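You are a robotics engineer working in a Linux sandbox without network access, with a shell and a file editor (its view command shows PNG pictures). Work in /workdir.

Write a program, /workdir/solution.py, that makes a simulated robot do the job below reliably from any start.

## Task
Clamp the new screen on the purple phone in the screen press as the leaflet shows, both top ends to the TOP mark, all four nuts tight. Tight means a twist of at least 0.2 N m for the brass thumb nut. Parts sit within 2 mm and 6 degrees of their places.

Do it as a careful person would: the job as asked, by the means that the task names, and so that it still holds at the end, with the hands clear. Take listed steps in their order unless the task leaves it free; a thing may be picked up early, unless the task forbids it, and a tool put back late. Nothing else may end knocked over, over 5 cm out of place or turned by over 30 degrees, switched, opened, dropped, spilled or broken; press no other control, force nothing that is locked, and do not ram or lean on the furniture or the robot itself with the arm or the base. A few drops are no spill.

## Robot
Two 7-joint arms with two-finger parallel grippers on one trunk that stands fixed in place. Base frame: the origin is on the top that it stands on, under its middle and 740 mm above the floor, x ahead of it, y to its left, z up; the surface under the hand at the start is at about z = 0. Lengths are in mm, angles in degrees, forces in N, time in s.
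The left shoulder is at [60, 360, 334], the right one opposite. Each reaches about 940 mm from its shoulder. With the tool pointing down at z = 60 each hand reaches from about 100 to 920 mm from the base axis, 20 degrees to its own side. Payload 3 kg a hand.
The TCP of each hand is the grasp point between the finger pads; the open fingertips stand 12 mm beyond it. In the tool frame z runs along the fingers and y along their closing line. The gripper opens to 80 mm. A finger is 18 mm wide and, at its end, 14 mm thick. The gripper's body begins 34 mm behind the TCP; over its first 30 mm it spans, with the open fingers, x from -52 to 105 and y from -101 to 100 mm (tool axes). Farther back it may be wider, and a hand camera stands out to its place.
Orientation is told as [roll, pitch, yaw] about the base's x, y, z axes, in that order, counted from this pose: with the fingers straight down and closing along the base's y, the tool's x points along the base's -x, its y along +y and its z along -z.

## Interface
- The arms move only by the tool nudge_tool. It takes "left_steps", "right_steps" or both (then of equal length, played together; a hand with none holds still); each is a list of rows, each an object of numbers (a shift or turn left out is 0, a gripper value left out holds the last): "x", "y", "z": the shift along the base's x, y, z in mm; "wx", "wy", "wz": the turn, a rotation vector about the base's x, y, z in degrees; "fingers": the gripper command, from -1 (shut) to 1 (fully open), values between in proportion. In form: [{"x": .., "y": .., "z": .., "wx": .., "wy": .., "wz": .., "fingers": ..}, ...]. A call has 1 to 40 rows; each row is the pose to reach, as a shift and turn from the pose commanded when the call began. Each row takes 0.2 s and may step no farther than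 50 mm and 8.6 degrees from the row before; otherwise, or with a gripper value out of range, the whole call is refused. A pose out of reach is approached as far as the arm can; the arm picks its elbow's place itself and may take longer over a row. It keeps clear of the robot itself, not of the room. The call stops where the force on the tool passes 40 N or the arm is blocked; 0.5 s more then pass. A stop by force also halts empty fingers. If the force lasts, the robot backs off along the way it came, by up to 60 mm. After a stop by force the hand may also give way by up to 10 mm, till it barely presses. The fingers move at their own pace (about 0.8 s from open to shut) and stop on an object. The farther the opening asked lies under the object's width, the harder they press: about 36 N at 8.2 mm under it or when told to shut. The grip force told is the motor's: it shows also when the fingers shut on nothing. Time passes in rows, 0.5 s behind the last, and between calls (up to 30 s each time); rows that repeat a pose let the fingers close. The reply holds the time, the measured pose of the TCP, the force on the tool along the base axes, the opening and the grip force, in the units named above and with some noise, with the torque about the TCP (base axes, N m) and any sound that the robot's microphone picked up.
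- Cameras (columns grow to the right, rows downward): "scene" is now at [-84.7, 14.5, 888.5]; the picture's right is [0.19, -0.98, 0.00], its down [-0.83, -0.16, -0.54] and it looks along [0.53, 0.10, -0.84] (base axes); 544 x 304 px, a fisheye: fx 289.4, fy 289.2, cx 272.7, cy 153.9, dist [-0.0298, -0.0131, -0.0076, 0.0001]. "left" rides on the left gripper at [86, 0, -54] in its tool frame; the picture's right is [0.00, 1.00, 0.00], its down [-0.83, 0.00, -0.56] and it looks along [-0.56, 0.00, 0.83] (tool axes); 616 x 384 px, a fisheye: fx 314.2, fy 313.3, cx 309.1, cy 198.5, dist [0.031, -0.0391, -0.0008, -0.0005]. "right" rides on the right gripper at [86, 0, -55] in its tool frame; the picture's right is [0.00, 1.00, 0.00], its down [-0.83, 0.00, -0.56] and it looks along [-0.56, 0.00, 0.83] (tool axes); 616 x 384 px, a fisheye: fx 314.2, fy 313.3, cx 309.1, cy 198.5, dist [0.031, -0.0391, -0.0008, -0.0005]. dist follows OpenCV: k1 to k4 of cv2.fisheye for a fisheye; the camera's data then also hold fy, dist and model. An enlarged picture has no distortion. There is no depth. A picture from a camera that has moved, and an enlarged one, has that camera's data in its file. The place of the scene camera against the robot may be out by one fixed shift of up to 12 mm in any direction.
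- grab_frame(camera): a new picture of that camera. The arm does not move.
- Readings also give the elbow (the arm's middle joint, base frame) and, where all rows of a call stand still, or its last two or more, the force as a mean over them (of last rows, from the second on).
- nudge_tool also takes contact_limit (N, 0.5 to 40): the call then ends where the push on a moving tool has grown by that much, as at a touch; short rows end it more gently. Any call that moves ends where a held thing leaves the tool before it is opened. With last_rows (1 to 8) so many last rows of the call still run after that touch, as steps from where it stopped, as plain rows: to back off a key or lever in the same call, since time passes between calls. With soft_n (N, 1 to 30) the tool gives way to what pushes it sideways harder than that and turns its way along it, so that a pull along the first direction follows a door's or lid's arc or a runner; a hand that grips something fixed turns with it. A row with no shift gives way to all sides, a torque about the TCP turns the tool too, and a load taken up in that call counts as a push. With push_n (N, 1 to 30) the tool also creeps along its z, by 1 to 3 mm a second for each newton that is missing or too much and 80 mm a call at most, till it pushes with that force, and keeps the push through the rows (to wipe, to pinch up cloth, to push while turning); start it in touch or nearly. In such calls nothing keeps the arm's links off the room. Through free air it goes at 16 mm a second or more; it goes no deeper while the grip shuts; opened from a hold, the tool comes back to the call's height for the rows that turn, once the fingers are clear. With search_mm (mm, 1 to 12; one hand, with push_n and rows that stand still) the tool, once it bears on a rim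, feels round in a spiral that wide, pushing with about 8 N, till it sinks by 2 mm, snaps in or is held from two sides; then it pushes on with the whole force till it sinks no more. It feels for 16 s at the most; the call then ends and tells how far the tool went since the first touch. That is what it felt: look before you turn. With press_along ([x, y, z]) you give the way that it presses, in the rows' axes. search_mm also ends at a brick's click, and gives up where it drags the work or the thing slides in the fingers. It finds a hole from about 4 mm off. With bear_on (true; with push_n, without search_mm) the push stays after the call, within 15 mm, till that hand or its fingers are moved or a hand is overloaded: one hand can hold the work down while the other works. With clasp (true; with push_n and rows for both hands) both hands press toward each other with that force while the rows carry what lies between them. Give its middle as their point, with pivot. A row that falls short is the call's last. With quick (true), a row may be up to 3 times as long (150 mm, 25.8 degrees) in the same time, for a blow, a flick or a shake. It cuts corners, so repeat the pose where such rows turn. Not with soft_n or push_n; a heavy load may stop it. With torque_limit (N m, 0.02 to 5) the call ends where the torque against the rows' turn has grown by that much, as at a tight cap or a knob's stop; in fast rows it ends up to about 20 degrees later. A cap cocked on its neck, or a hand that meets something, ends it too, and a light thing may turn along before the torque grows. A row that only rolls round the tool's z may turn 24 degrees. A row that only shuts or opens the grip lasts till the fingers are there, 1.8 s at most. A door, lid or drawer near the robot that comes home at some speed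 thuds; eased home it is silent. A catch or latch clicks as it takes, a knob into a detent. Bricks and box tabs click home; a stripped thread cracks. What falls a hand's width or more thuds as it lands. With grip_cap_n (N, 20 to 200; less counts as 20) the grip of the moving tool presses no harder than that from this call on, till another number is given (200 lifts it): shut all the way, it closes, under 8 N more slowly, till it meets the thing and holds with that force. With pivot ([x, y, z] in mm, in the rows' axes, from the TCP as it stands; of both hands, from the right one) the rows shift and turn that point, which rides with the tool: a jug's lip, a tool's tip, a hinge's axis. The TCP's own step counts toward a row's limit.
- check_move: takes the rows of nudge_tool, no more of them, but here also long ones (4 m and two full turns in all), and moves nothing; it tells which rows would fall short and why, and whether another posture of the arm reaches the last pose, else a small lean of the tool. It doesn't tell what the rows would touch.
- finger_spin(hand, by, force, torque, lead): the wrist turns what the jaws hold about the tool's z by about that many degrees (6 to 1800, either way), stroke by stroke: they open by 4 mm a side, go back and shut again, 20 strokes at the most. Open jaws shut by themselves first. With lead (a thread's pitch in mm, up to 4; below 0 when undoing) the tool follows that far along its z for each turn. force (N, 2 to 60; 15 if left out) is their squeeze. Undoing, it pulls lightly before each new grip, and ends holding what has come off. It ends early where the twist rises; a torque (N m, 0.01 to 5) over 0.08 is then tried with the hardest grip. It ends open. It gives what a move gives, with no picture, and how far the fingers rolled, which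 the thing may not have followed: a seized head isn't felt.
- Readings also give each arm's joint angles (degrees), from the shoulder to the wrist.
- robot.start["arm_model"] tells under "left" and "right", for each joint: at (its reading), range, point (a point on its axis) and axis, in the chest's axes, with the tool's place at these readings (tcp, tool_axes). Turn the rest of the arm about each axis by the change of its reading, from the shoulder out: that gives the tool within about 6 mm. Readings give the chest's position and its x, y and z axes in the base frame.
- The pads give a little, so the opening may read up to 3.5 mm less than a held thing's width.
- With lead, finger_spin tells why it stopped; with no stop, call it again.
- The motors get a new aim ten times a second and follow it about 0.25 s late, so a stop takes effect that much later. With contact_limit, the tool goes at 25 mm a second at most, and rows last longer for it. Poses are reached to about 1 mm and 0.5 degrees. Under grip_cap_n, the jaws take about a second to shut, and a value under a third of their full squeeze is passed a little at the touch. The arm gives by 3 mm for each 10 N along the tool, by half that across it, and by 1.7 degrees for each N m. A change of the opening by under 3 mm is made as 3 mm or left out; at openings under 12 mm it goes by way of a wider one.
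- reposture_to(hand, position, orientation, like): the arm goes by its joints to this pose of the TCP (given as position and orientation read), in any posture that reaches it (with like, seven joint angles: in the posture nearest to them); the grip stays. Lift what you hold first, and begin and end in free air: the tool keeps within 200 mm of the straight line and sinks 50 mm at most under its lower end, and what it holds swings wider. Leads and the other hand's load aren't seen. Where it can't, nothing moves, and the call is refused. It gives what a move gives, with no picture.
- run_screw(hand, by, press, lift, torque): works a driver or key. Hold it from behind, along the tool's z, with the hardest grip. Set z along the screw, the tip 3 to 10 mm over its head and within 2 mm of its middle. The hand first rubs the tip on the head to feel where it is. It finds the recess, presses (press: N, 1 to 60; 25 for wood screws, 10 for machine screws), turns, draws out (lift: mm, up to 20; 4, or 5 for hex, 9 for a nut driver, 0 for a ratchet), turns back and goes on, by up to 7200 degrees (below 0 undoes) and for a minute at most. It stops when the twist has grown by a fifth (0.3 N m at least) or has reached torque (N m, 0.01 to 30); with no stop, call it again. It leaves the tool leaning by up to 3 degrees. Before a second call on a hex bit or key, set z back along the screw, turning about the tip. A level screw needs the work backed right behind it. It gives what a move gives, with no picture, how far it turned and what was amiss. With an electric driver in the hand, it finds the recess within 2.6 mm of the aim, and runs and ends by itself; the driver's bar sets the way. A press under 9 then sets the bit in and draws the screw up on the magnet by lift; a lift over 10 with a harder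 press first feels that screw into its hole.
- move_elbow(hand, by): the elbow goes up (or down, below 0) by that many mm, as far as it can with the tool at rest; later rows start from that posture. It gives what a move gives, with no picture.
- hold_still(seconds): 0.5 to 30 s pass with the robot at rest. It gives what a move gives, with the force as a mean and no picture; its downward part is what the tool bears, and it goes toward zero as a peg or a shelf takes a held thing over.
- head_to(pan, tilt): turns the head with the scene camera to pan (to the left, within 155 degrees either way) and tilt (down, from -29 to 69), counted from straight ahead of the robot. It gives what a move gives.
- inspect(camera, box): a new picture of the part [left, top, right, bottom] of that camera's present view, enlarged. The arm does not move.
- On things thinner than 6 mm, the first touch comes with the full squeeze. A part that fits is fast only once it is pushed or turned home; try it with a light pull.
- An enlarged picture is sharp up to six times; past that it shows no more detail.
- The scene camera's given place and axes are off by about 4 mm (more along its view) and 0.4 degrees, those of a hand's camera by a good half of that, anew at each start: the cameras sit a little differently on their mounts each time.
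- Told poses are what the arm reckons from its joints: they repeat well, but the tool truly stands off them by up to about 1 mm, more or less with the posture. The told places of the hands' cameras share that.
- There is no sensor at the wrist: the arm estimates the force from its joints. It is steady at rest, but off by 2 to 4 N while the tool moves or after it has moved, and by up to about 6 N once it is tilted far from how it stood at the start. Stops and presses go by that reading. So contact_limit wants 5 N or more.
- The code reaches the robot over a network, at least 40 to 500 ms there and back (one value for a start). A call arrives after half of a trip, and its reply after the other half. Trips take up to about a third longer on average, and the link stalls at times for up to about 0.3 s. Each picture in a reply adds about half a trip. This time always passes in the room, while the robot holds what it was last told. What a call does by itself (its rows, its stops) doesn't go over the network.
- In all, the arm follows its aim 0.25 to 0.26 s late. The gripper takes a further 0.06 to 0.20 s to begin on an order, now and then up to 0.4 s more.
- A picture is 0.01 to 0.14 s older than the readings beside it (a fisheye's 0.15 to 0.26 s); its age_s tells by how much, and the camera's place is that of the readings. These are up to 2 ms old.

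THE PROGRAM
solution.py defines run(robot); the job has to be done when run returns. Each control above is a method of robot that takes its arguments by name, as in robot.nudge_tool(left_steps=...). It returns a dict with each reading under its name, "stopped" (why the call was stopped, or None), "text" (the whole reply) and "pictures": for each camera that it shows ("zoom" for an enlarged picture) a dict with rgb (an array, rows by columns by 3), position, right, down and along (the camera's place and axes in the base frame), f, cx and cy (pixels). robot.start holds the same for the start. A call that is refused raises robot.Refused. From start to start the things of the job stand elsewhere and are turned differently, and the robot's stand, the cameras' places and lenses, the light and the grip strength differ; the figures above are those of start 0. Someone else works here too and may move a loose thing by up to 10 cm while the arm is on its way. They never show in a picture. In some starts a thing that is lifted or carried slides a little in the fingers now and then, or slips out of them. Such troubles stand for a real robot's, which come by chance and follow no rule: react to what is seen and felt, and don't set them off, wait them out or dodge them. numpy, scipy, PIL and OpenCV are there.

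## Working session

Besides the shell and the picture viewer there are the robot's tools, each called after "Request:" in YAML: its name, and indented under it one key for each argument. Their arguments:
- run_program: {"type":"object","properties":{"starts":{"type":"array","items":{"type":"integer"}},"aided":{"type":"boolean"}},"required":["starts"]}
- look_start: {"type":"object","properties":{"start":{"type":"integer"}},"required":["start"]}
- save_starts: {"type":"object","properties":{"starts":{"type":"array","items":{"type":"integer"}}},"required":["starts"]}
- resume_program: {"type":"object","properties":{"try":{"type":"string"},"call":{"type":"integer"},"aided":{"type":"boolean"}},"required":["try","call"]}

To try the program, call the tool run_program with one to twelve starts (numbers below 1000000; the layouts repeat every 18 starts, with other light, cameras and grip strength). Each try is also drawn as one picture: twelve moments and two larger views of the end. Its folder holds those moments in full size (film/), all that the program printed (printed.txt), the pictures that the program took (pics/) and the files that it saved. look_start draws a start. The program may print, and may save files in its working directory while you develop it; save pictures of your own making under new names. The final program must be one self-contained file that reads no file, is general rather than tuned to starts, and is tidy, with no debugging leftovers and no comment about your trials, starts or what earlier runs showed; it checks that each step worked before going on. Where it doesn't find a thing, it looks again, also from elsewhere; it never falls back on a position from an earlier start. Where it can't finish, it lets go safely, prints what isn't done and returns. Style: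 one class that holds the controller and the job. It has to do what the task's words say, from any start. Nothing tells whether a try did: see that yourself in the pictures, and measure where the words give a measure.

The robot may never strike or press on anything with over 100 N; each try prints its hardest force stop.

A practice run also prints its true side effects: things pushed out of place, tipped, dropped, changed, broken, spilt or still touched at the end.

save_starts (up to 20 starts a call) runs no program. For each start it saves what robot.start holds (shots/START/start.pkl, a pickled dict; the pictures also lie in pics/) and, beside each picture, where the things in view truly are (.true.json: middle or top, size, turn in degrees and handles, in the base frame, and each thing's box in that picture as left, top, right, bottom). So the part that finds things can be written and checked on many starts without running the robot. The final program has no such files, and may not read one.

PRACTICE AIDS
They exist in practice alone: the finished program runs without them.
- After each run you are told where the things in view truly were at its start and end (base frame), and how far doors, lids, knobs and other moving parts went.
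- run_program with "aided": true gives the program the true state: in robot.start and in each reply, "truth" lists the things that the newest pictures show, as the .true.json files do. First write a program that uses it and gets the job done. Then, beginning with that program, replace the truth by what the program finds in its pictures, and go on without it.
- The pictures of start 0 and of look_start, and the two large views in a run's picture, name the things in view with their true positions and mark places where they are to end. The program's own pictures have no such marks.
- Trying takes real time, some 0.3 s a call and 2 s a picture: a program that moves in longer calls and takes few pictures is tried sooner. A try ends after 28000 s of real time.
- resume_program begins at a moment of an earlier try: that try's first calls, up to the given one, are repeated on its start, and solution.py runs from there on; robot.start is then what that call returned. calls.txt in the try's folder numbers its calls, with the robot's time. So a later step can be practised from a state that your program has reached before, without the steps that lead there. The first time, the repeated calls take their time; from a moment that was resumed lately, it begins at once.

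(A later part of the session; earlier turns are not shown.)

View /workdir/v/a.png

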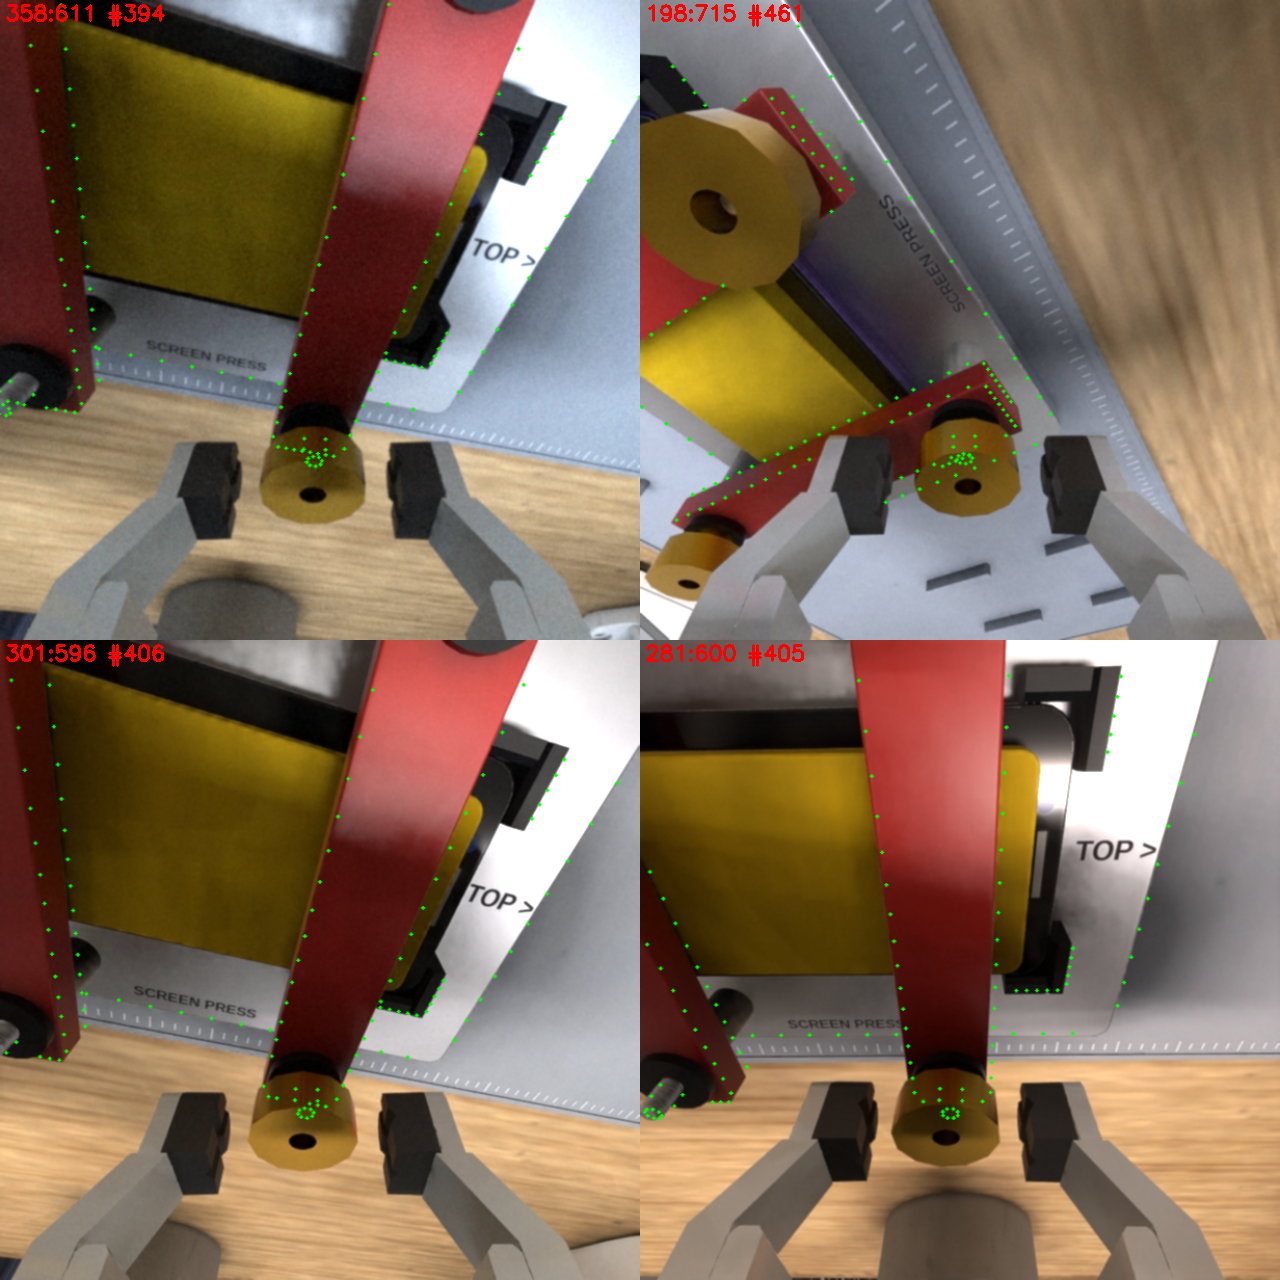

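```bash
cd /workdir && ls runs/022_start7 | head -8; ls runs/022_start7/pics | tail -6; cat runs/022_start7/pics/$(ls runs/022_start7/pics | tail -1) | head -c 600; echo; grep -n "=====\|finger_spin\|rolled" runs/022_start7/log.txt | tail -24 | cut -c1-200; tail -5 runs/022_start7/calls.txt | cut -c1-200
```

```text
calls.txt
film
film.png
log.txt
pics
printed.txt
solution.py
state_0.pkl
670_zoom.json
670_zoom.png
671_zoom.json
671_zoom.png
674_zoom.json
674_zoom.png
�PNG

IHDRhh]��IDATx^T�W�e[r^	F�Q!��LdB �� �������_mV-�	B	 �U���hc��q+2o�9{�5ל�.�X��������ѣ>>~���Ó��?z���<����G>|8;��G�}��?>{�������n.~rv����K���ٓ��ѣ'�߇��͹�6��ɓ��i�	�x2-��i��>||���<9����\2Ϟ����7����Cx����3~�{�ÃΞ<��O�����y�<��n�0���gLg�777��������<��������=��?����|7O��|��>B������������..?p����{�K��O�#�'s��i����f�<1�M������)h:�����>Nw����p�D4?�烻�����<��O��^��fX\?ݟ&|���������ӧ�F��a:;
?��������l�_>yrν�><>;c?0���ij5���窇�{4;z�1D:���C8o$����
�{�m	�s6Ù���(��1M.0Q��?<pq�`�6W��z��4r?jz2 �O�
762:===== install ['nut', array([38., 52.])] call 513
786:   #531 t1217 finger_spin r  p[364.4, -102.2, 68.4] o[-0.1, 0.3, -0.3] F[0.2, -0.6, 1.2] w37.6 g0 el[148, -248, 628] q7=30 q4=155 q3=-19
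787:      TEXT ['fingers rolled: 720.0', 'strokes: 6']
793:   #534 t1270 finger_spin r  p[364.2, -102.2, 69.1] o[-0.8, -0.2, -0.7] F[-0.5, -0.9, 1.2] w37.6 g0 el[156, -257, 629] q7=37 q4=155 q3=-12
794:      TEXT ['fingers rolled: 720.0', 'strokes: 6']
800:   #537 t1331 finger_spin r  p[364.5, -102.3, 65.5] o[-0.1, -0.4, 27.9] F[0.8, -1.4, 1.2] w37.6 g0 el[163, -260, 628] q7=9 q4=156 q3=-6 STOP the twist at the wrist rose to the torque asked for
801:      TEXT ['fingers rolled: 680.0', 'strokes: 7', 'stopped: the twist at the wrist rose to the torque asked for']
812:===== tighten [array([ 38., -52.])] call 542
839:   #563 t1393 finger_spin l  p[259.8, -101.9, 66.3] o[0.0, 0.0, -95.6] F[-1.7, 1.3, -1.2] w39.9 g0 el[158, 192, 596] q7=-22 q4=136 q3=10 STOP the twist at the wrist rose to the torque asked for
840:      TEXT ['fingers rolled: 219.0', 'strokes: 4', 'stopped: the twist at the wrist rose to the torque asked for']
842:===== tighten [array([-38.,  52.])] call 564
858:   #573 t1443 finger_spin l  p[364.1, -25.7, 67.4] o[-0.2, 0.1, 121.6] F[-2.6, 2.1, 0.5] w37.6 g0 el[256, 284, 584] q7=-158 q4=136 q3=40 STOP the twist at the wrist rose to the torque asked for
859:      TEXT ['fingers rolled: 312.0', 'strokes: 5', 'stopped: the twist at the wrist rose to the torque asked for']
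863:===== tighten [array([-38., -52.])] call 576
881:   #587 t1503 finger_spin l  p[259.9, -25.7, 67.2] o[-0.3, -0.2, 71.9] F[-1.5, 1.0, -0.3] w39.5 g0 el[253, 294, 589] q7=-187 q4=145 q3=54
882:      TEXT ['fingers rolled: 720.0', 'strokes: 5']
890:   #592 t1524 finger_spin l  p[259.7, -25.0, 67.4] o[0.0, 0.3, 154.2] F[-3.9, 2.0, 0.0] w37.2 g0 el[215, 268, 606] q7=-113 q4=147 q3=42 STOP the twist at the wrist rose to the torque asked for
891:      TEXT ['fingers rolled: 45.0', 'strokes: 2', 'stopped: the twist at the wrist rose to the torque asked for']
910:   #604 t1551 finger_spin l  p[260.4, -24.9, 65.6] o[0.1, -0.2, -115.6] F[-0.8, 1.9, -0.2] w37.6 g0 el[142, 222, 619] q7=-50 q4=149 q3=5 STOP the twist at the wrist rose to the torque asked for
911:      TEXT ['fingers rolled: 2.0', 'strokes: 2', 'stopped: the twist at the wrist rose to the torque asked for']
913:===== tighten [array([38., 52.])] call 605
929:   #614 t1600 finger_spin l  p[363.8, -102.1, 67.0] o[0.1, 0.0, -106.8] F[-2.2, 2.0, 0.2] w37.6 g0 el[204, 196, 577] q7=-42 q4=126 q3=11 STOP the twist at the wrist rose to the torque asked for
930:      TEXT ['fingers rolled: 242.0', 'strokes: 5', 'stopped: the twist at the wrist rose to the torque asked for']
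932:===== <lambda> [] call 615
618 1607.1 s nudge_tool
619 1608.3 s reposture_to
620 1609.8 s nudge_tool
621 1611.3 s nudge_tool
622 1612.6 s nudge_tool
```

```bash
cd /workdir && wc -l geo.py vis.py job.py && cat build.py && cat rep.py && cat mk.py && grep -n "    def " job.py
```

```text
   214 geo.py
   495 vis.py
  1180 job.py
  1889 total
import sys
def body(f): return ''.join(l for l in open(f) if not l.startswith(('from geo import','from vis import')))
s=open('geo.py').read().rstrip()+'\n\n\n'+body('vis.py').rstrip()+'\n\n\n'+body('job.py')
for f in sys.argv[1:]: s+='\n\n'+open(f).read()
open('solution.py','w').write(s)
compile(s,'solution.py','exec'); print(len(s.splitlines()),'lines')
class F:
    def __init__(s,n): s.n=n; s.s=open(n).read()
    def __call__(s,a,b,n=1):
        assert s.s.count(a)==n,(s.s.count(a),a); s.s=s.s.replace(a,b); s.w()
    def between(s,a,b,new):
        assert s.s.count(a)==1,(s.s.count(a),a)
        i=s.s.index(a); j=s.s.index(b,i+1) if b else len(s.s); s.s=s.s[:i]+new+s.s[j:]; s.w()
    def w(s): open(s.n,'w').write(s.s)
import sys,subprocess
# mk.py state.pkl : dev build that resumes from a saved state
open('_res.py','w').write('RESUME=%r\n'%open(sys.argv[1],'rb').read())
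subprocess.run(['python','build.py','devtail.py','exp.py','_res.py'])
146:    def __init__(self, robot):
170:    def call(self, control, **arguments):
175:    def tool(self, hand=None):
180:    def opening(self):
183:    def joints(self):
186:    def rows(self, poses, **extra):
195:    def follow(self, poses, opening=None, **options):
206:    def set_fingers(self, opening, **options):
209:    def zoom(self, name, place, radius):
220:    def floor_at(self, place):
223:    def underside(self, part):
226:    def things(self, without=None):
233:    def obstacles(self, without=None):
237:    def seated_solids(self, but_colour=None):
240:    def supports(self, kind):
245:    def at_press(self, part, within):
248:    def floors(self, kind, near, place):
260:    def arm_bearing(self, hand, pose):
266:    def arm_shape(self, hand, pose):
276:    def strain(self, hand, pose, turning=False):
287:    def between(self, start, goal, step=40, twist=8):
294:    def moving_balls(self):
299:    def next_stretch(self, angles, start, poses):
311:    def in_reach(self, poses):
322:    def routes(self, goal):
333:        def gap(i, j):
347:    def repose(self, pose, posture):
355:    def mind_elbow(self, poses=()):
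364:    def play(self, poses, opening=None):
380:    def try_travel(self, goal, opening=None, then=()):
389:    def travel(self, goal, opening=None, then=(), bound_for=None):
396:    def glide(self, goal, step=20):
399:    def feel_down(self, goal, step=2., force=8):
407:    def gate(self):
411:    def park(self):
418:    def use(self, hand):
426:    def overview(self, pan):
433:    def get_bearings(self):
458:    def calibrate(self, hand):
481:    def use_calibrated(self, hand):
486:    def occluders(self, near):
490:    def take_stock(self, camera, centre, half):
514:    def note(self, kind, pose, score, camera):
535:    def wanted(self, kind):
538:    def loose(self, kind):
541:    def forget(self, part):
544:    def viewpoints(self, hand, place, height, like=None):
558:    def look_at(self, place, height, radius, like=None):
565:    def examine(self, part, like):
576:    def look_around(self, place):
579:    def easier_hand(self, place, turning=False):
583:    def search(self, kind):
604:    def room_for(self, kind, grasp, pose, solids):
611:    def is_barred(self, hand, pose):
615:    def plans(self, part, options, direct=False, hands=HANDS):
619:        def offer(cost, check, *choice):
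623:        def effort(hand, pose, lift, turning=False):
627:        def check_pick(cost, hand, grasp, targets):
632:        def choose_targets(cost, hand, grasp, targets):
637:        def check_put(cost, hand, grasp, target):
653:    def grasps(self, kind, pitches, offsets, on_edge=False):
663:    def side_grasps(self, part):
672:    def direct_plans(self, part, seat):
683:    def free_places(self, part, lean):
703:    def resting_places(self, part):
712:    def tilting_options(self, part, lean, spots, offsets=(0,)):
720:    def round_options(self, part):
730:        def handy(spot):
744:    def staging_plans(self, part):
761:    def plans_for(self, part, seat):
765:    def feasible(self, plan):
777:    def sight_again(self, part):
788:    def pick(self, plan):
808:    def way_out(self):
810:        def gap(way, solids):
818:    def drag_out(self, part):
824:        def merit(way):
850:    def grips(self):
853:    def check_grip(self):
857:    def sight_in_hand(self, camera):
875:    def look_ahead(self):
879:    def sight_press(self, camera, reach=30):
906:    def seat_part(self, seat):
927:    def check_washer(self, camera, target):
939:    def lower(self, target):
963:    def rise_of_top_end(self):
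968:    def set_down(self, target):
975:    def let_go(self):
980:    def back_out(self):
984:    def unwind(self):
990:    def spin(self, seat, height):
1008:    def sight_seat(self, kind, seat, others, aside=0):
1021:    def confirm(self, kind, seat, aside=0):
1034:    def fetch(self, kind, seat):
1058:    def install(self, kind, seat):
1077:    def is_taken(self, seat):
1080:    def fill(self, seat):
1085:    def tighten(self, seat):
1099:    def comb(self, camera, kind, centre, yaws):
1109:    def look_for(self, kind, place, yaws):
1119:    def recover(self):
1149:    def persist(self, action, *arguments):
1164:    def agenda(self):
1169:    def run(self):
```

```bash
cd /workdir && sed -n 1,430p job.py
```

```text
from vis import *
# ------------------------------------------------------------------------------------ hands and arms

HANDS = {'left': 1, 'right': -1}
DOWN = turn(y=180)
TIP = 12.3  # the fingertips stand this far beyond the TCP
ELBOW_SPAN = -465, 415  # the range of y in which an elbow is clear of what stands beside the table
STRETCH = 20  # the most rows that are played between two looks at the elbow
AT_EASE = [0, -20, 0, 150, 0, 50, 0]  # the joint angles of an arm that points straight ahead and down


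def tool_pose(place, yaw=0., pitch=0., roll=0.):
    return shift(*place) @ turn(z=yaw) @ turn(y=pitch) @ turn(x=roll) @ DOWN


def raised(pose, by):
    return moved(pose, UP * by)


def raised_solid(solid, by):
    return raised(solid[0], by), *solid[1:]


def backed(pose, by):
    return pose @ shift(z=-by)


def grip_width(kind, grasp):
    return SIZE[kind][2 if abs(grasp[2, 1]) > 0.7 else 1]


def yaw_and_lean(pose):
    lean = unit(np.cross(-UP, pose[:3, 2])) * angle(-UP, pose[:3, 2])
    return heading(-(turn(*-lean) @ pose)[:3, 0]), lean


def make_arm(start, hand):
    """An arm as it stands at the joint angles 'at': a point and the axis of each joint, and the tool's pose."""
    model, chest = start['arm_model'][hand], shift(*start['chest position'])
    return SimpleNamespace(at=np.array(model['at']), range=np.array(model['range']), points=apply(chest, model['point']),
                           axes=unit(model['axis']), tool=chest @ pose_of(model['tcp'], model['tool_axes']))


def arm_joints(arm, angles):
    """The points and axes of the joints, and the tool's pose, at other joint angles."""
    pose, points, axes = np.eye(4), [], []
    for point, axis, change in zip(arm.points, arm.axes, angles - arm.at):
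        points.append(apply(pose, point))
        axes.append(pose[:3, :3] @ axis)
        pose = pose @ shift(*point) @ turn(*axis * change) @ shift(*-point)
    return np.array(points), np.array(axes), pose @ arm.tool


def tracked(arm, angles, goal, swing=0):
    """The joint angles at a pose nearby, reached by their least turns; swing turns them further, round the resting tool."""
    for idle_turn in (swing, 0, 0)[:2 + bool(swing)]:
        points, axes, tool = arm_joints(arm, angles)
        rates = np.c_[np.cross(axes, place_of(tool) - points) / 300, axes].T
        miss = np.r_[np.degrees(place_of(goal) - place_of(tool)) / 300, rotation_between(tool, goal)]
        idle = np.linalg.svd(rates)[2][-1]
        angles = (angles + rates.T @ np.linalg.solve(rates @ rates.T + 1e-4 * np.eye(6), miss)
                  + idle_turn * idle * np.sign(np.linalg.det(np.r_[rates, [idle]])))
    return angles


def arm_room(arm, angles):
    """How far a posture is from the walls, the post and the table, from the joints' ends and from being wound up."""
    shoulder, elbow, wrist = arm_joints(arm, angles)[0][[1, 3, 4]]
    swivel = angle(*np.cross(wrist - shoulder, [UP, elbow - shoulder]))
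    beyond = np.abs(angles - arm.range.mean(1)) - np.ptp(arm.range, axis=1) / 2
    return min(elbow[1] - ELBOW_SPAN[0], ELBOW_SPAN[1] - elbow[1], distance(POST, elbow) - 85, wrist[2] - 135,
               12 - 2 * beyond.max(), 75 - swivel, *80 - np.abs(angles[[2, 4]]))


def postures(arm, angles, poses, least_room, swing=0):
    """The joint angles at each of the poses in turn, for as long as the arm has room."""
    course = itertools.accumulate(poses, lambda last, pose: tracked(arm, last, pose, swing), initial=angles)
    return list(itertools.takewhile(lambda posture: arm_room(arm, posture) > least_room, course))[1:]


@functools.cache
def hand_balls(opening):
    """The hand as small balls (x, y, z, radius) in the tool frame."""
    balls = [grid(np.linspace(-9, 9, 5), side * (opening / 2 + np.linspace(0, np.interp(z, (-22, -6), (26, 14)), 4)), [z], 2 * (z < -6))
             for side in (-1, 1) for z in (TIP, 7, 2, -3, -9, -15, -22, -29)]
    balls += [grid(np.linspace(-20, 20, 5), np.linspace(-96, 96, 21), [-39], 5),
              grid((-22, 22), np.linspace(-92, 92, 11), (-60, -90), 10),
              grid((-47, -36), (-11, 0, 11), (-45, -60, -75), 5)]
    balls += [grid([x], (-14, 0, 14), [z], 6) for x, z in ((92, -53), (98, -60), (104, -68), (92, -75), (80, -60), (60, -75))]
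    balls += [grid([x * np.cos(a)], [x * np.sin(a)], [z], 25) for a in np.arange(12) * np.pi / 6
              for x, z in ((65, -125), (30, -170), (45, -215), (30, -260))]
    return np.concatenate(balls)


def finger_solids(pose, opening):
    return [box((-9, 9), side * (opening / 2 + np.array([0.5, out])), zs, 0, pose)
            for side in (-1, 1) for out, zs in ((14, (-6, TIP)), (24, (-34, -6)))]


def crowding(gap):
    """What a narrow gap adds to the cost of a plan."""
    return np.interp(gap, (0, 1.4, 3, 8), (4, 1, 0.3, 0)) if gap > 0.4 else np.inf


def overhang(kind, grasp, pose):
    """How far the fingertips reach below a part that they hold in a pose."""
    return height_span(kind, pose)[0] - min(apply(pose @ grasp, (x, 0, TIP))[2] for x in (-9, 9))


# ------------------------------------------------------------------------------------------- the job

# The steps of the leaflet: each part, and the seat of its middle in the press's frame.
STEPS = ([('phone', shift(z=4)), ('screen', shift(z=9)), ('pad', shift(z=15))]
         + [('sleeve', shift(x, y, PLATE_TOP + 11)) for x, y in STUDS]
         + [('bar', shift(x, 0, PLATE_TOP + 27) @ turn(z=90)) for x in (38, -38)]
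         + [('washer', shift(x, y, PLATE_TOP + 33.5)) for x, y in STUDS]
         + [('nut', shift(x, y, PLATE_TOP + 42.5)) for x, y in STUDS])
# How high over a part's underside the fingertips may end, the best first.
TIP_HEIGHT = {'phone': (1.5,), 'screen': (-0.8, 0.5), 'pad': (2, 5, 7.5), 'sleeve': (11, 15), 'bar': (2, 5, 7.5),
              'washer': (-1, 0.8), 'nut': (3, 7, 10.5)}
# The pitches of the tool, and its places along the part, with which a part can be put in its seat.
DIRECT_GRASPS = {'phone': ((0, 12, -12), (0, 12, -12, 21, -21)), 'screen': ((0,), (0, 12, -12, 21, -21)),
                 'pad': ((0, 15, -15, 30), (0, 20, -20)), 'sleeve': ((0, 15, -15, 30), (0,)), 'nut': ((0,), (0,)),
                 'bar': ((0, 15, -15, 30, -30), (0, 20, -20, 38, -38)), 'washer': ((0, 12, -12, 18, -18, 25, -25), (0,))}
PARKED = {'left': tool_pose((370, 365, 630)), 'right': tool_pose((370, -360, 660))}
THIN = ('screen', 'washer')  # where these lie on a bare top, the fingertips feel down to it
NUT_GRIP = 8.5  # the height of the TCP over the middle of a nut that it turns
JAW_GAP = 3.5  # between each open finger and the part
TABLE_TOP = box((-300, 900), (-900, 900), (-200, 0))
TABLE = (290, 0), (350, 560)  # the middle and the half sizes of the area that is searched
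SPOTS = [np.array([x, y, 10]) for y in (-420, -250, -80, 80, 250, 420) for x in (200, 410)]  # where the hands search
TRAVEL_FLOOR = 34  # no loose part stands higher
TRIES = 20


def hover(plan):
    """The two poses through which a hand comes in to take a part, and the lift that clears the part's neighbours."""
    pose = plan.part.pose @ plan.grasp
    lift = max(height_span(plan.part.kind, plan.part.pose)[1] + 6, TRAVEL_FLOOR) + TIP + 3 - pose[2, 3]
    return backed(pose, lift / -pose[2, 2] + 8), backed(pose, lift), lift


class ScreenClamping:
    """Steers the two arms and does the job. A step that fails raises RuntimeError and is tried again."""

    def __init__(self, robot):
        self.robot, self.reading = robot, dict(robot.start)
        self.lens = {name: make_camera(picture) for name, picture in robot.start['pictures'].items()}
        self.aim = {hand: self.tool(hand) for hand in HANDS}  # the commanded poses, from which rows are counted
        self.mount = {hand: inverse(self.tool(hand)) @ self.lens[hand].pose for hand in HANDS}
        self.arms = {hand: make_arm(robot.start, hand) for hand in HANDS}
        self.shoulder = {hand: arm.points[1] for hand, arm in self.arms.items()}
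        self.mount_error = {hand: np.eye(4) for hand in HANDS}
        self.scene_error = np.eye(4)
        self.press = self.mat = self.leaflet = None  # the mat's frame is that of the press as first seen
        self.press_seen_by = {}
        self.parts, self.ribs = [], []
        self.laid_out = {}  # where a kind of part has lain on its ribs
        self.dragged = []  # the ways in which the part that is wanted has been drawn so far
        self.snags = []  # where the fingertips have met something that is not known otherwise
        self.barred = {hand: [] for hand in HANDS}  # poses that the arm has turned out not to reach
        self.hand = None  # the hand at work; the other one is parked
        self.held = self.grasp = None  # the part in it, and the tool's pose in that part's frame
        self.press_lost = False
        self.troubles = 0  # how often the present step has gone wrong; each time its part is looked at from another side
        self.unsure = False  # whether a part may have come to lie in its seat unseen

    # -------------------------------------------------------------------------------------- controls

    def call(self, control, **arguments):
        reply = getattr(self.robot, control)(**arguments)
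        self.reading.update(reply)
        return reply

    def tool(self, hand=None):
        hand = hand or self.hand
        roll, pitch, yaw = self.reading[hand + '_orientation']
        return tool_pose(self.reading[hand + '_position'], yaw, pitch, roll)

    def opening(self):
        return self.reading[self.hand + '_grip_width']

    def joints(self):
        return np.array(self.reading[self.hand + '_joint angles'])

    def rows(self, poses, **extra):
        start, rotation, rows = self.aim[self.hand], np.zeros(3), []
        for pose in poses:
            short = rotation_between(start, pose)
            rotation = min((short, short - 360 * unit(short)), key=lambda way: np.linalg.norm(way - rotation))
            step = map(float, (*place_of(pose) - place_of(start), *rotation))
            rows.append(dict(zip(('x', 'y', 'z', 'wx', 'wy', 'wz'), step), **extra))
        return {self.hand + '_steps': rows}

    def follow(self, poses, opening=None, **options):
        """Moves the tool through the poses; returns why it was stopped, if it was."""
        fingers = {} if opening is None else {'fingers': min(opening / 40 - 1, 1.)}
        stopped = self.call('nudge_tool', **self.rows(poses, **fingers), **options)['stopped']
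        way = [self.aim[self.hand], *poses]
        self.aim[self.hand] = self.tool() if stopped else poses[-1]
        if stopped and "row's line" in stopped:
            line_of_rows = [moved(a, share * (b - a)[:3, 3]) for a, b in zip(way, poses) for share in np.linspace(0, 1, 20)]
            self.aim[self.hand] = min(line_of_rows, key=lambda pose: np.linalg.norm((pose - self.tool())[:3, 3]))
        return stopped

    def set_fingers(self, opening, **options):
        return self.follow([self.aim[self.hand]], opening, **options)

    def zoom(self, name, place, radius):
        """An enlarged picture round a place."""
        lens = self.lens[name] if name == 'scene' else posed(self.lens[name], self.tool(name) @ self.mount[name])
        size = np.array(lens.image.shape[1::-1])
        half = min(radius * lens.focus[0] / np.linalg.norm(place - place_of(lens.pose)), size[1] / 2)
        middle = np.clip(project(lens, place), half, size - half)
        camera = make_camera(self.call('inspect', camera=name, box=[int(v) for v in (*middle - half, *middle + half)])['pictures']['zoom'])
        return posed(camera, self.scene_error @ camera.pose if name == 'scene' else camera.pose @ self.mount_error[name])

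    # ---------------------------------------------------------------------------- the room, as known

    def floor_at(self, place):
        return MAT_TOP if distance(mat_solid(self.mat), np.r_[place[:2], 1.5]) < 0 else 0

    def underside(self, part):
        return max(height_span(part.kind, part.pose)[0], self.floor_at(place_of(part.pose)))

    def things(self, without=None):
        """The solids that stand on the table, apart from the robot."""
        solids = [] if self.leaflet is None else [leaflet_solid(self.leaflet)]
        if self.press is not None:
            solids += press_solids(self.press)
        return solids + [part_solid(part.kind, part.pose) for part in self.parts if part is not without and part is not self.held]

    def obstacles(self, without=None):
        solids = self.things(without) + self.ribs + self.snags + ROBOT_FEET + ROBOT_UPRIGHTS + [TABLE_TOP]
        return solids if self.mat is None else solids + [mat_solid(self.mat), *peg_solids(self.mat)]

    def seated_solids(self, but_colour=None):
        return [part_solid(part.kind, part.pose) for part in self.parts if part.seated and COLOUR[part.kind] != but_colour]

    def supports(self, kind):
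        """The solids that a part may have come to lie on."""
        others = [part_solid(part.kind, part.pose) for part in self.parts if part.seated or part.kind != kind and part.pose[2, 2] > 0.99]
        return press_solids(self.press) + others + self.ribs + [mat_solid(self.mat), *peg_solids(self.mat)]

    def at_press(self, part, within):
        return distance(press_solids(self.press)[0], place_of(part.pose) * (1, 1, 0)) < within

    def floors(self, kind, near, place):
        """The heights on which a part at a place may rest; from afar its ribs cannot be told from the mat."""
        heights = {RIB_TOP} if kind in RIBS else set()
        if near or not heights:
            heights.add(self.floor_at(place))
        for solid in press_solids(self.press)[:1] + self.seated_solids():
            if distance(solid, np.r_[place[:2], solid[0][2, 3]]) < 20:
                heights.add(round(top_of(solid), 1))
        return sorted(heights)

    # --------------------------------------------------------------------------------------- motion

    def arm_bearing(self, hand, pose):
        """The direction in which the arm points, and the yaw of the tool counted on from the middle of the wrist's range."""
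        bearing = heading(apply(pose, (0, 0, -207)) - self.shoulder[hand])
        middle = bearing - 45 * HANDS[hand]
        return bearing, middle, wrap(yaw_and_lean(pose)[0] - middle)

    def arm_shape(self, hand, pose):
        """With the elbow up: the wrist's distance from the shoulder, the upper arm's lean, the forearm's roll, the wrist's bend."""
        plane = turn(z=self.arm_bearing(hand, pose)[0])
        outward = np.cross(np.cross(pose[:3, 2], plane[:3, 0]), pose[:3, 2])
        wrist = apply(pose, (0, 0, -207)) - 88 * unit(outward) - self.shoulder[hand]
        span = np.clip(np.linalg.norm(wrist), 70, 719)
        upper, fore = np.degrees(np.arccos(np.clip((span ** 2 + np.array([-47600, 47600])) / span / (653, 786), -1, 1)))
        down, aside, along = pose[:3, 2] @ (plane @ turn(y=angle(wrist, UP) + fore + 12.1))[:3, :3]
        return span, angle(wrist, UP) - upper - 14.6, heading((max(down - 0.1, 0.1), abs(aside))), heading((along, down))

    def strain(self, hand, pose, turning=False):
        """How near its limits the arm is in a pose: 0 at ease, 1 and over beyond them."""
        (bearing, _, twist), (span, lean, roll, bend) = self.arm_bearing(hand, pose), self.arm_shape(hand, pose)
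        beside = np.linalg.norm((apply(pose, (0, 0, -250)) - self.shoulder[hand] * (1, -1, 1))[:2])  # from the other shoulder
        fold = 30 if turning else 60 if hand == 'left' else 110  # a tightly folded arm does not turn a nut on the spot
        strains = [(abs(twist) - 100) / 55, (span - 640) / 76, (300 - span) / fold, (235 - beside) / 60,
                   (roll - 40) / 35, (-5 - bend) / 22]
        if hand == 'left':  # its elbow swings out toward the wall where the upper arm leans back
            strains.append(316 * np.sin(np.radians(lean)) * np.sin(np.radians(bearing)) / 45)
        return max(0, *strains)

    def between(self, start, goal, step=40, twist=8):
        """The poses on the straight way, turning as the wrist's range allows."""
        ends = [np.r_[place_of(pose), sum(self.arm_bearing(self.hand, pose)[1:]), yaw_and_lean(pose)[1]] for pose in (start, goal)]
        way = ends[1] - ends[0]
        count = int(max(np.linalg.norm(way[:3]) / step, np.hypot(way[3], np.linalg.norm(way[4:]) * 1.1) / twist)) + 1
        return [shift(*p[:3]) @ turn(*p[4:]) @ turn(z=p[3]) @ DOWN for p in np.linspace(*ends, count + 1)[1:]]

    def moving_balls(self):
        """The hand with what it holds, or with the room that it takes in opening."""
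        load = part_balls(self.held.kind, inverse(self.grasp)) if self.held else hand_balls(80)
        return np.concatenate([hand_balls(round(self.opening())), load])

    def next_stretch(self, angles, start, poses):
        """The postures through which the elbow should swing at the start, and those at the next poses while it has room."""
        arm, free = self.arms[self.hand], clearance([start], self.moving_balls(), self.obstacles()) > 7
        least, swings, best = min(0 if free else -15, arm_room(arm, angles) - 1), [[]], ([], [])
        for way in (-25, 25) * int(free):
            swing = postures(arm, angles, [start] * 8, least, way)
            swings += [swing[:count + 1] for count in range(len(swing))]
        for swing in sorted(swings, key=lambda swing: abs([angles, *swing][-1][2]) + 35 * bool(swing)):
            if len(best[1]) < len(poses[:STRETCH]):
                best = max(best, (swing, postures(arm, [angles, *swing][-1], poses[:STRETCH], least)), key=lambda way: len(way[1]))
        return best

    def in_reach(self, poses):
        """Whether the arm can follow the poses, with room for its elbow."""
        angles, done = self.joints(), 0
        while done < len(poses):
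            _, ahead = self.next_stretch(angles, [self.aim[self.hand], *poses][done], poses[done:])
            if not ahead:
                return False
            angles, done = ahead[-1], done + len(ahead)
        picked = [poses[i] for i in np.unique(np.linspace(0, len(poses) - 1, 40).round().astype(int))]
        return self.hand + ' hand would fall short' not in self.robot.check_move(**self.rows(picked))

    def routes(self, goal):
        """Ways to the goal that keep clear of everything known, the simplest first."""
        start, balls = self.aim[self.hand], self.moving_balls()
        solids = self.obstacles() + [raised_solid(TABLE_TOP, TRAVEL_FLOOR)]
        hub = np.array([390, -40 * HANDS[self.hand], 160])
        stops = [start, raised(start, max(130 - start[2, 3], 1)), moved(start, hub - place_of(start)),
                 moved(goal, hub - place_of(goal)), raised(goal, max(130 - goal[2, 3], 1)), goal]
        tight = min(8, *[clearance([pose], balls, solids) - 1 for pose in (start, goal)])
        limit = max(1, self.strain(self.hand, start) + 0.05)

        @functools.cache
        def gap(i, j):
            """The least gap on a leg, away from the ends of the way, where it may be tight."""
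            poses = self.between(stops[i], stops[j], 15, 6)
            if max(self.strain(self.hand, pose) for pose in poses) >= limit or clearance(poses, balls, solids) < tight:
                return -np.inf
            inner = [pose for pose in poses if all(np.linalg.norm(place_of(pose - end)) > 30 for end in (start, goal))]
            return clearance(inner, balls, solids) if inner and tight < 8 else 8

        for roomy, count in itertools.product((True, False), range(5)):
            for vias in itertools.combinations(range(1, 5), count):
                legs = list(zip((0, *vias), (*vias, 5)))
                if all(gap(*leg) >= tight for leg in legs) and all(gap(*leg) >= 8 for leg in legs) == roomy:
                    yield [pose for i, j in legs for pose in self.between(stops[i], stops[j])]

    def repose(self, pose, posture):
        """Takes the arm by its joints to a pose, in the posture nearest to the one given."""
        orientation = Rotation.from_matrix((pose @ DOWN)[:3, :3]).as_euler('xyz', degrees=True)
        if self.call('reposture_to', hand=self.hand, position=place_of(pose).tolist(), orientation=orientation.tolist(),
                     like=list(map(float, posture)))['stopped']:
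            raise RuntimeError('the %s arm does not change its posture' % self.hand)
        self.aim[self.hand] = pose

    def mind_elbow(self, poses=()):
        """Swings the elbow up, or to where it has room for the poses; returns how many of them may be played from there."""
        pose, arm = self.aim[self.hand], self.arms[self.hand]
        swing, ahead = self.next_stretch(self.joints(), pose, poses or [pose])
        with contextlib.suppress(self.robot.Refused):
            for posture in swing:
                self.repose(pose, posture)
        return len(postures(arm, self.joints(), poses[:len(ahead)], min(-15, arm_room(arm, self.joints()) - 1)))

    def play(self, poses, opening=None):
        left = list(poses)
        while left:
            count = self.mind_elbow(left) if len(poses) > 4 else len(poses)
            if not count:
                raise RuntimeError('the %s elbow has no room' % self.hand)
            stopped = self.follow(left[:count] + left[-1:] * 2 * (count >= len(left)), opening)
            del left[:count]
            if stopped:
                raise RuntimeError('a move was ' + stopped)
        lag = place_of(self.tool()) - place_of(poses[-1])
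        if np.linalg.norm(lag) > 6:
            raise RuntimeError('the arm fell short')
        if len(poses) > 3:  # after a longer free move the tool stands close to its aim, so the record of that is set right
            self.aim[self.hand] = moved(poses[-1], 0.4 * lag, 0.4 * rotation_between(poses[-1], self.tool()))

    def try_travel(self, goal, opening=None, then=()):
        """Goes to the goal and on through further poses, if there is a way; returns whether there was."""
        self.mind_elbow()
        for poses in itertools.islice(self.routes(goal), 4):
            if self.in_reach([*poses, *then]):
                self.play([*poses, *then], opening)
                return True
        return False

    def travel(self, goal, opening=None, then=(), bound_for=None):
        """Goes to the goal and on; where that fails, the pose that the hand is bound for stays barred."""
        self.barred[self.hand].append(goal if bound_for is None else bound_for)
        if not self.try_travel(goal, opening, then):
            raise RuntimeError('there is no free way for the %s hand' % self.hand)
        self.barred[self.hand].pop()

    def glide(self, goal, step=20):
        self.play(self.between(self.aim[self.hand], goal, step))

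    def feel_down(self, goal, step=2., force=8):
        """Goes slowly to the goal, unless something is touched; returns the height that is left."""
        poses = self.between(self.aim[self.hand], goal, step)
        for first in range(0, len(poses), 40):
            if self.follow(poses[first:first + 40], contact_limit=force):
                break
        return self.tool()[2, 3] - goal[2, 3]

    def gate(self):
        """The pose through which the hand leaves and enters its parking place."""
        return tool_pose((460, self.shoulder[self.hand][1], 270))

    def park(self):
        if self.hand:
            self.travel(self.gate())
            self.glide(PARKED[self.hand], 45)
            self.mind_elbow()
            self.hand = None

    def use(self, hand):
        if hand != self.hand:
            self.park()
            self.hand = hand
            self.glide(self.gate(), 45)

    # --------------------------------------------------------------------------------------- seeing

    def overview(self, pan):
        """Pictures of the whole table from the head."""
        self.park()
        self.call('head_to', pan=pan, tilt=66)
        self.lens['scene'] = make_camera(self.call('grab_frame', camera='scene')['pictures']['scene'])
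```

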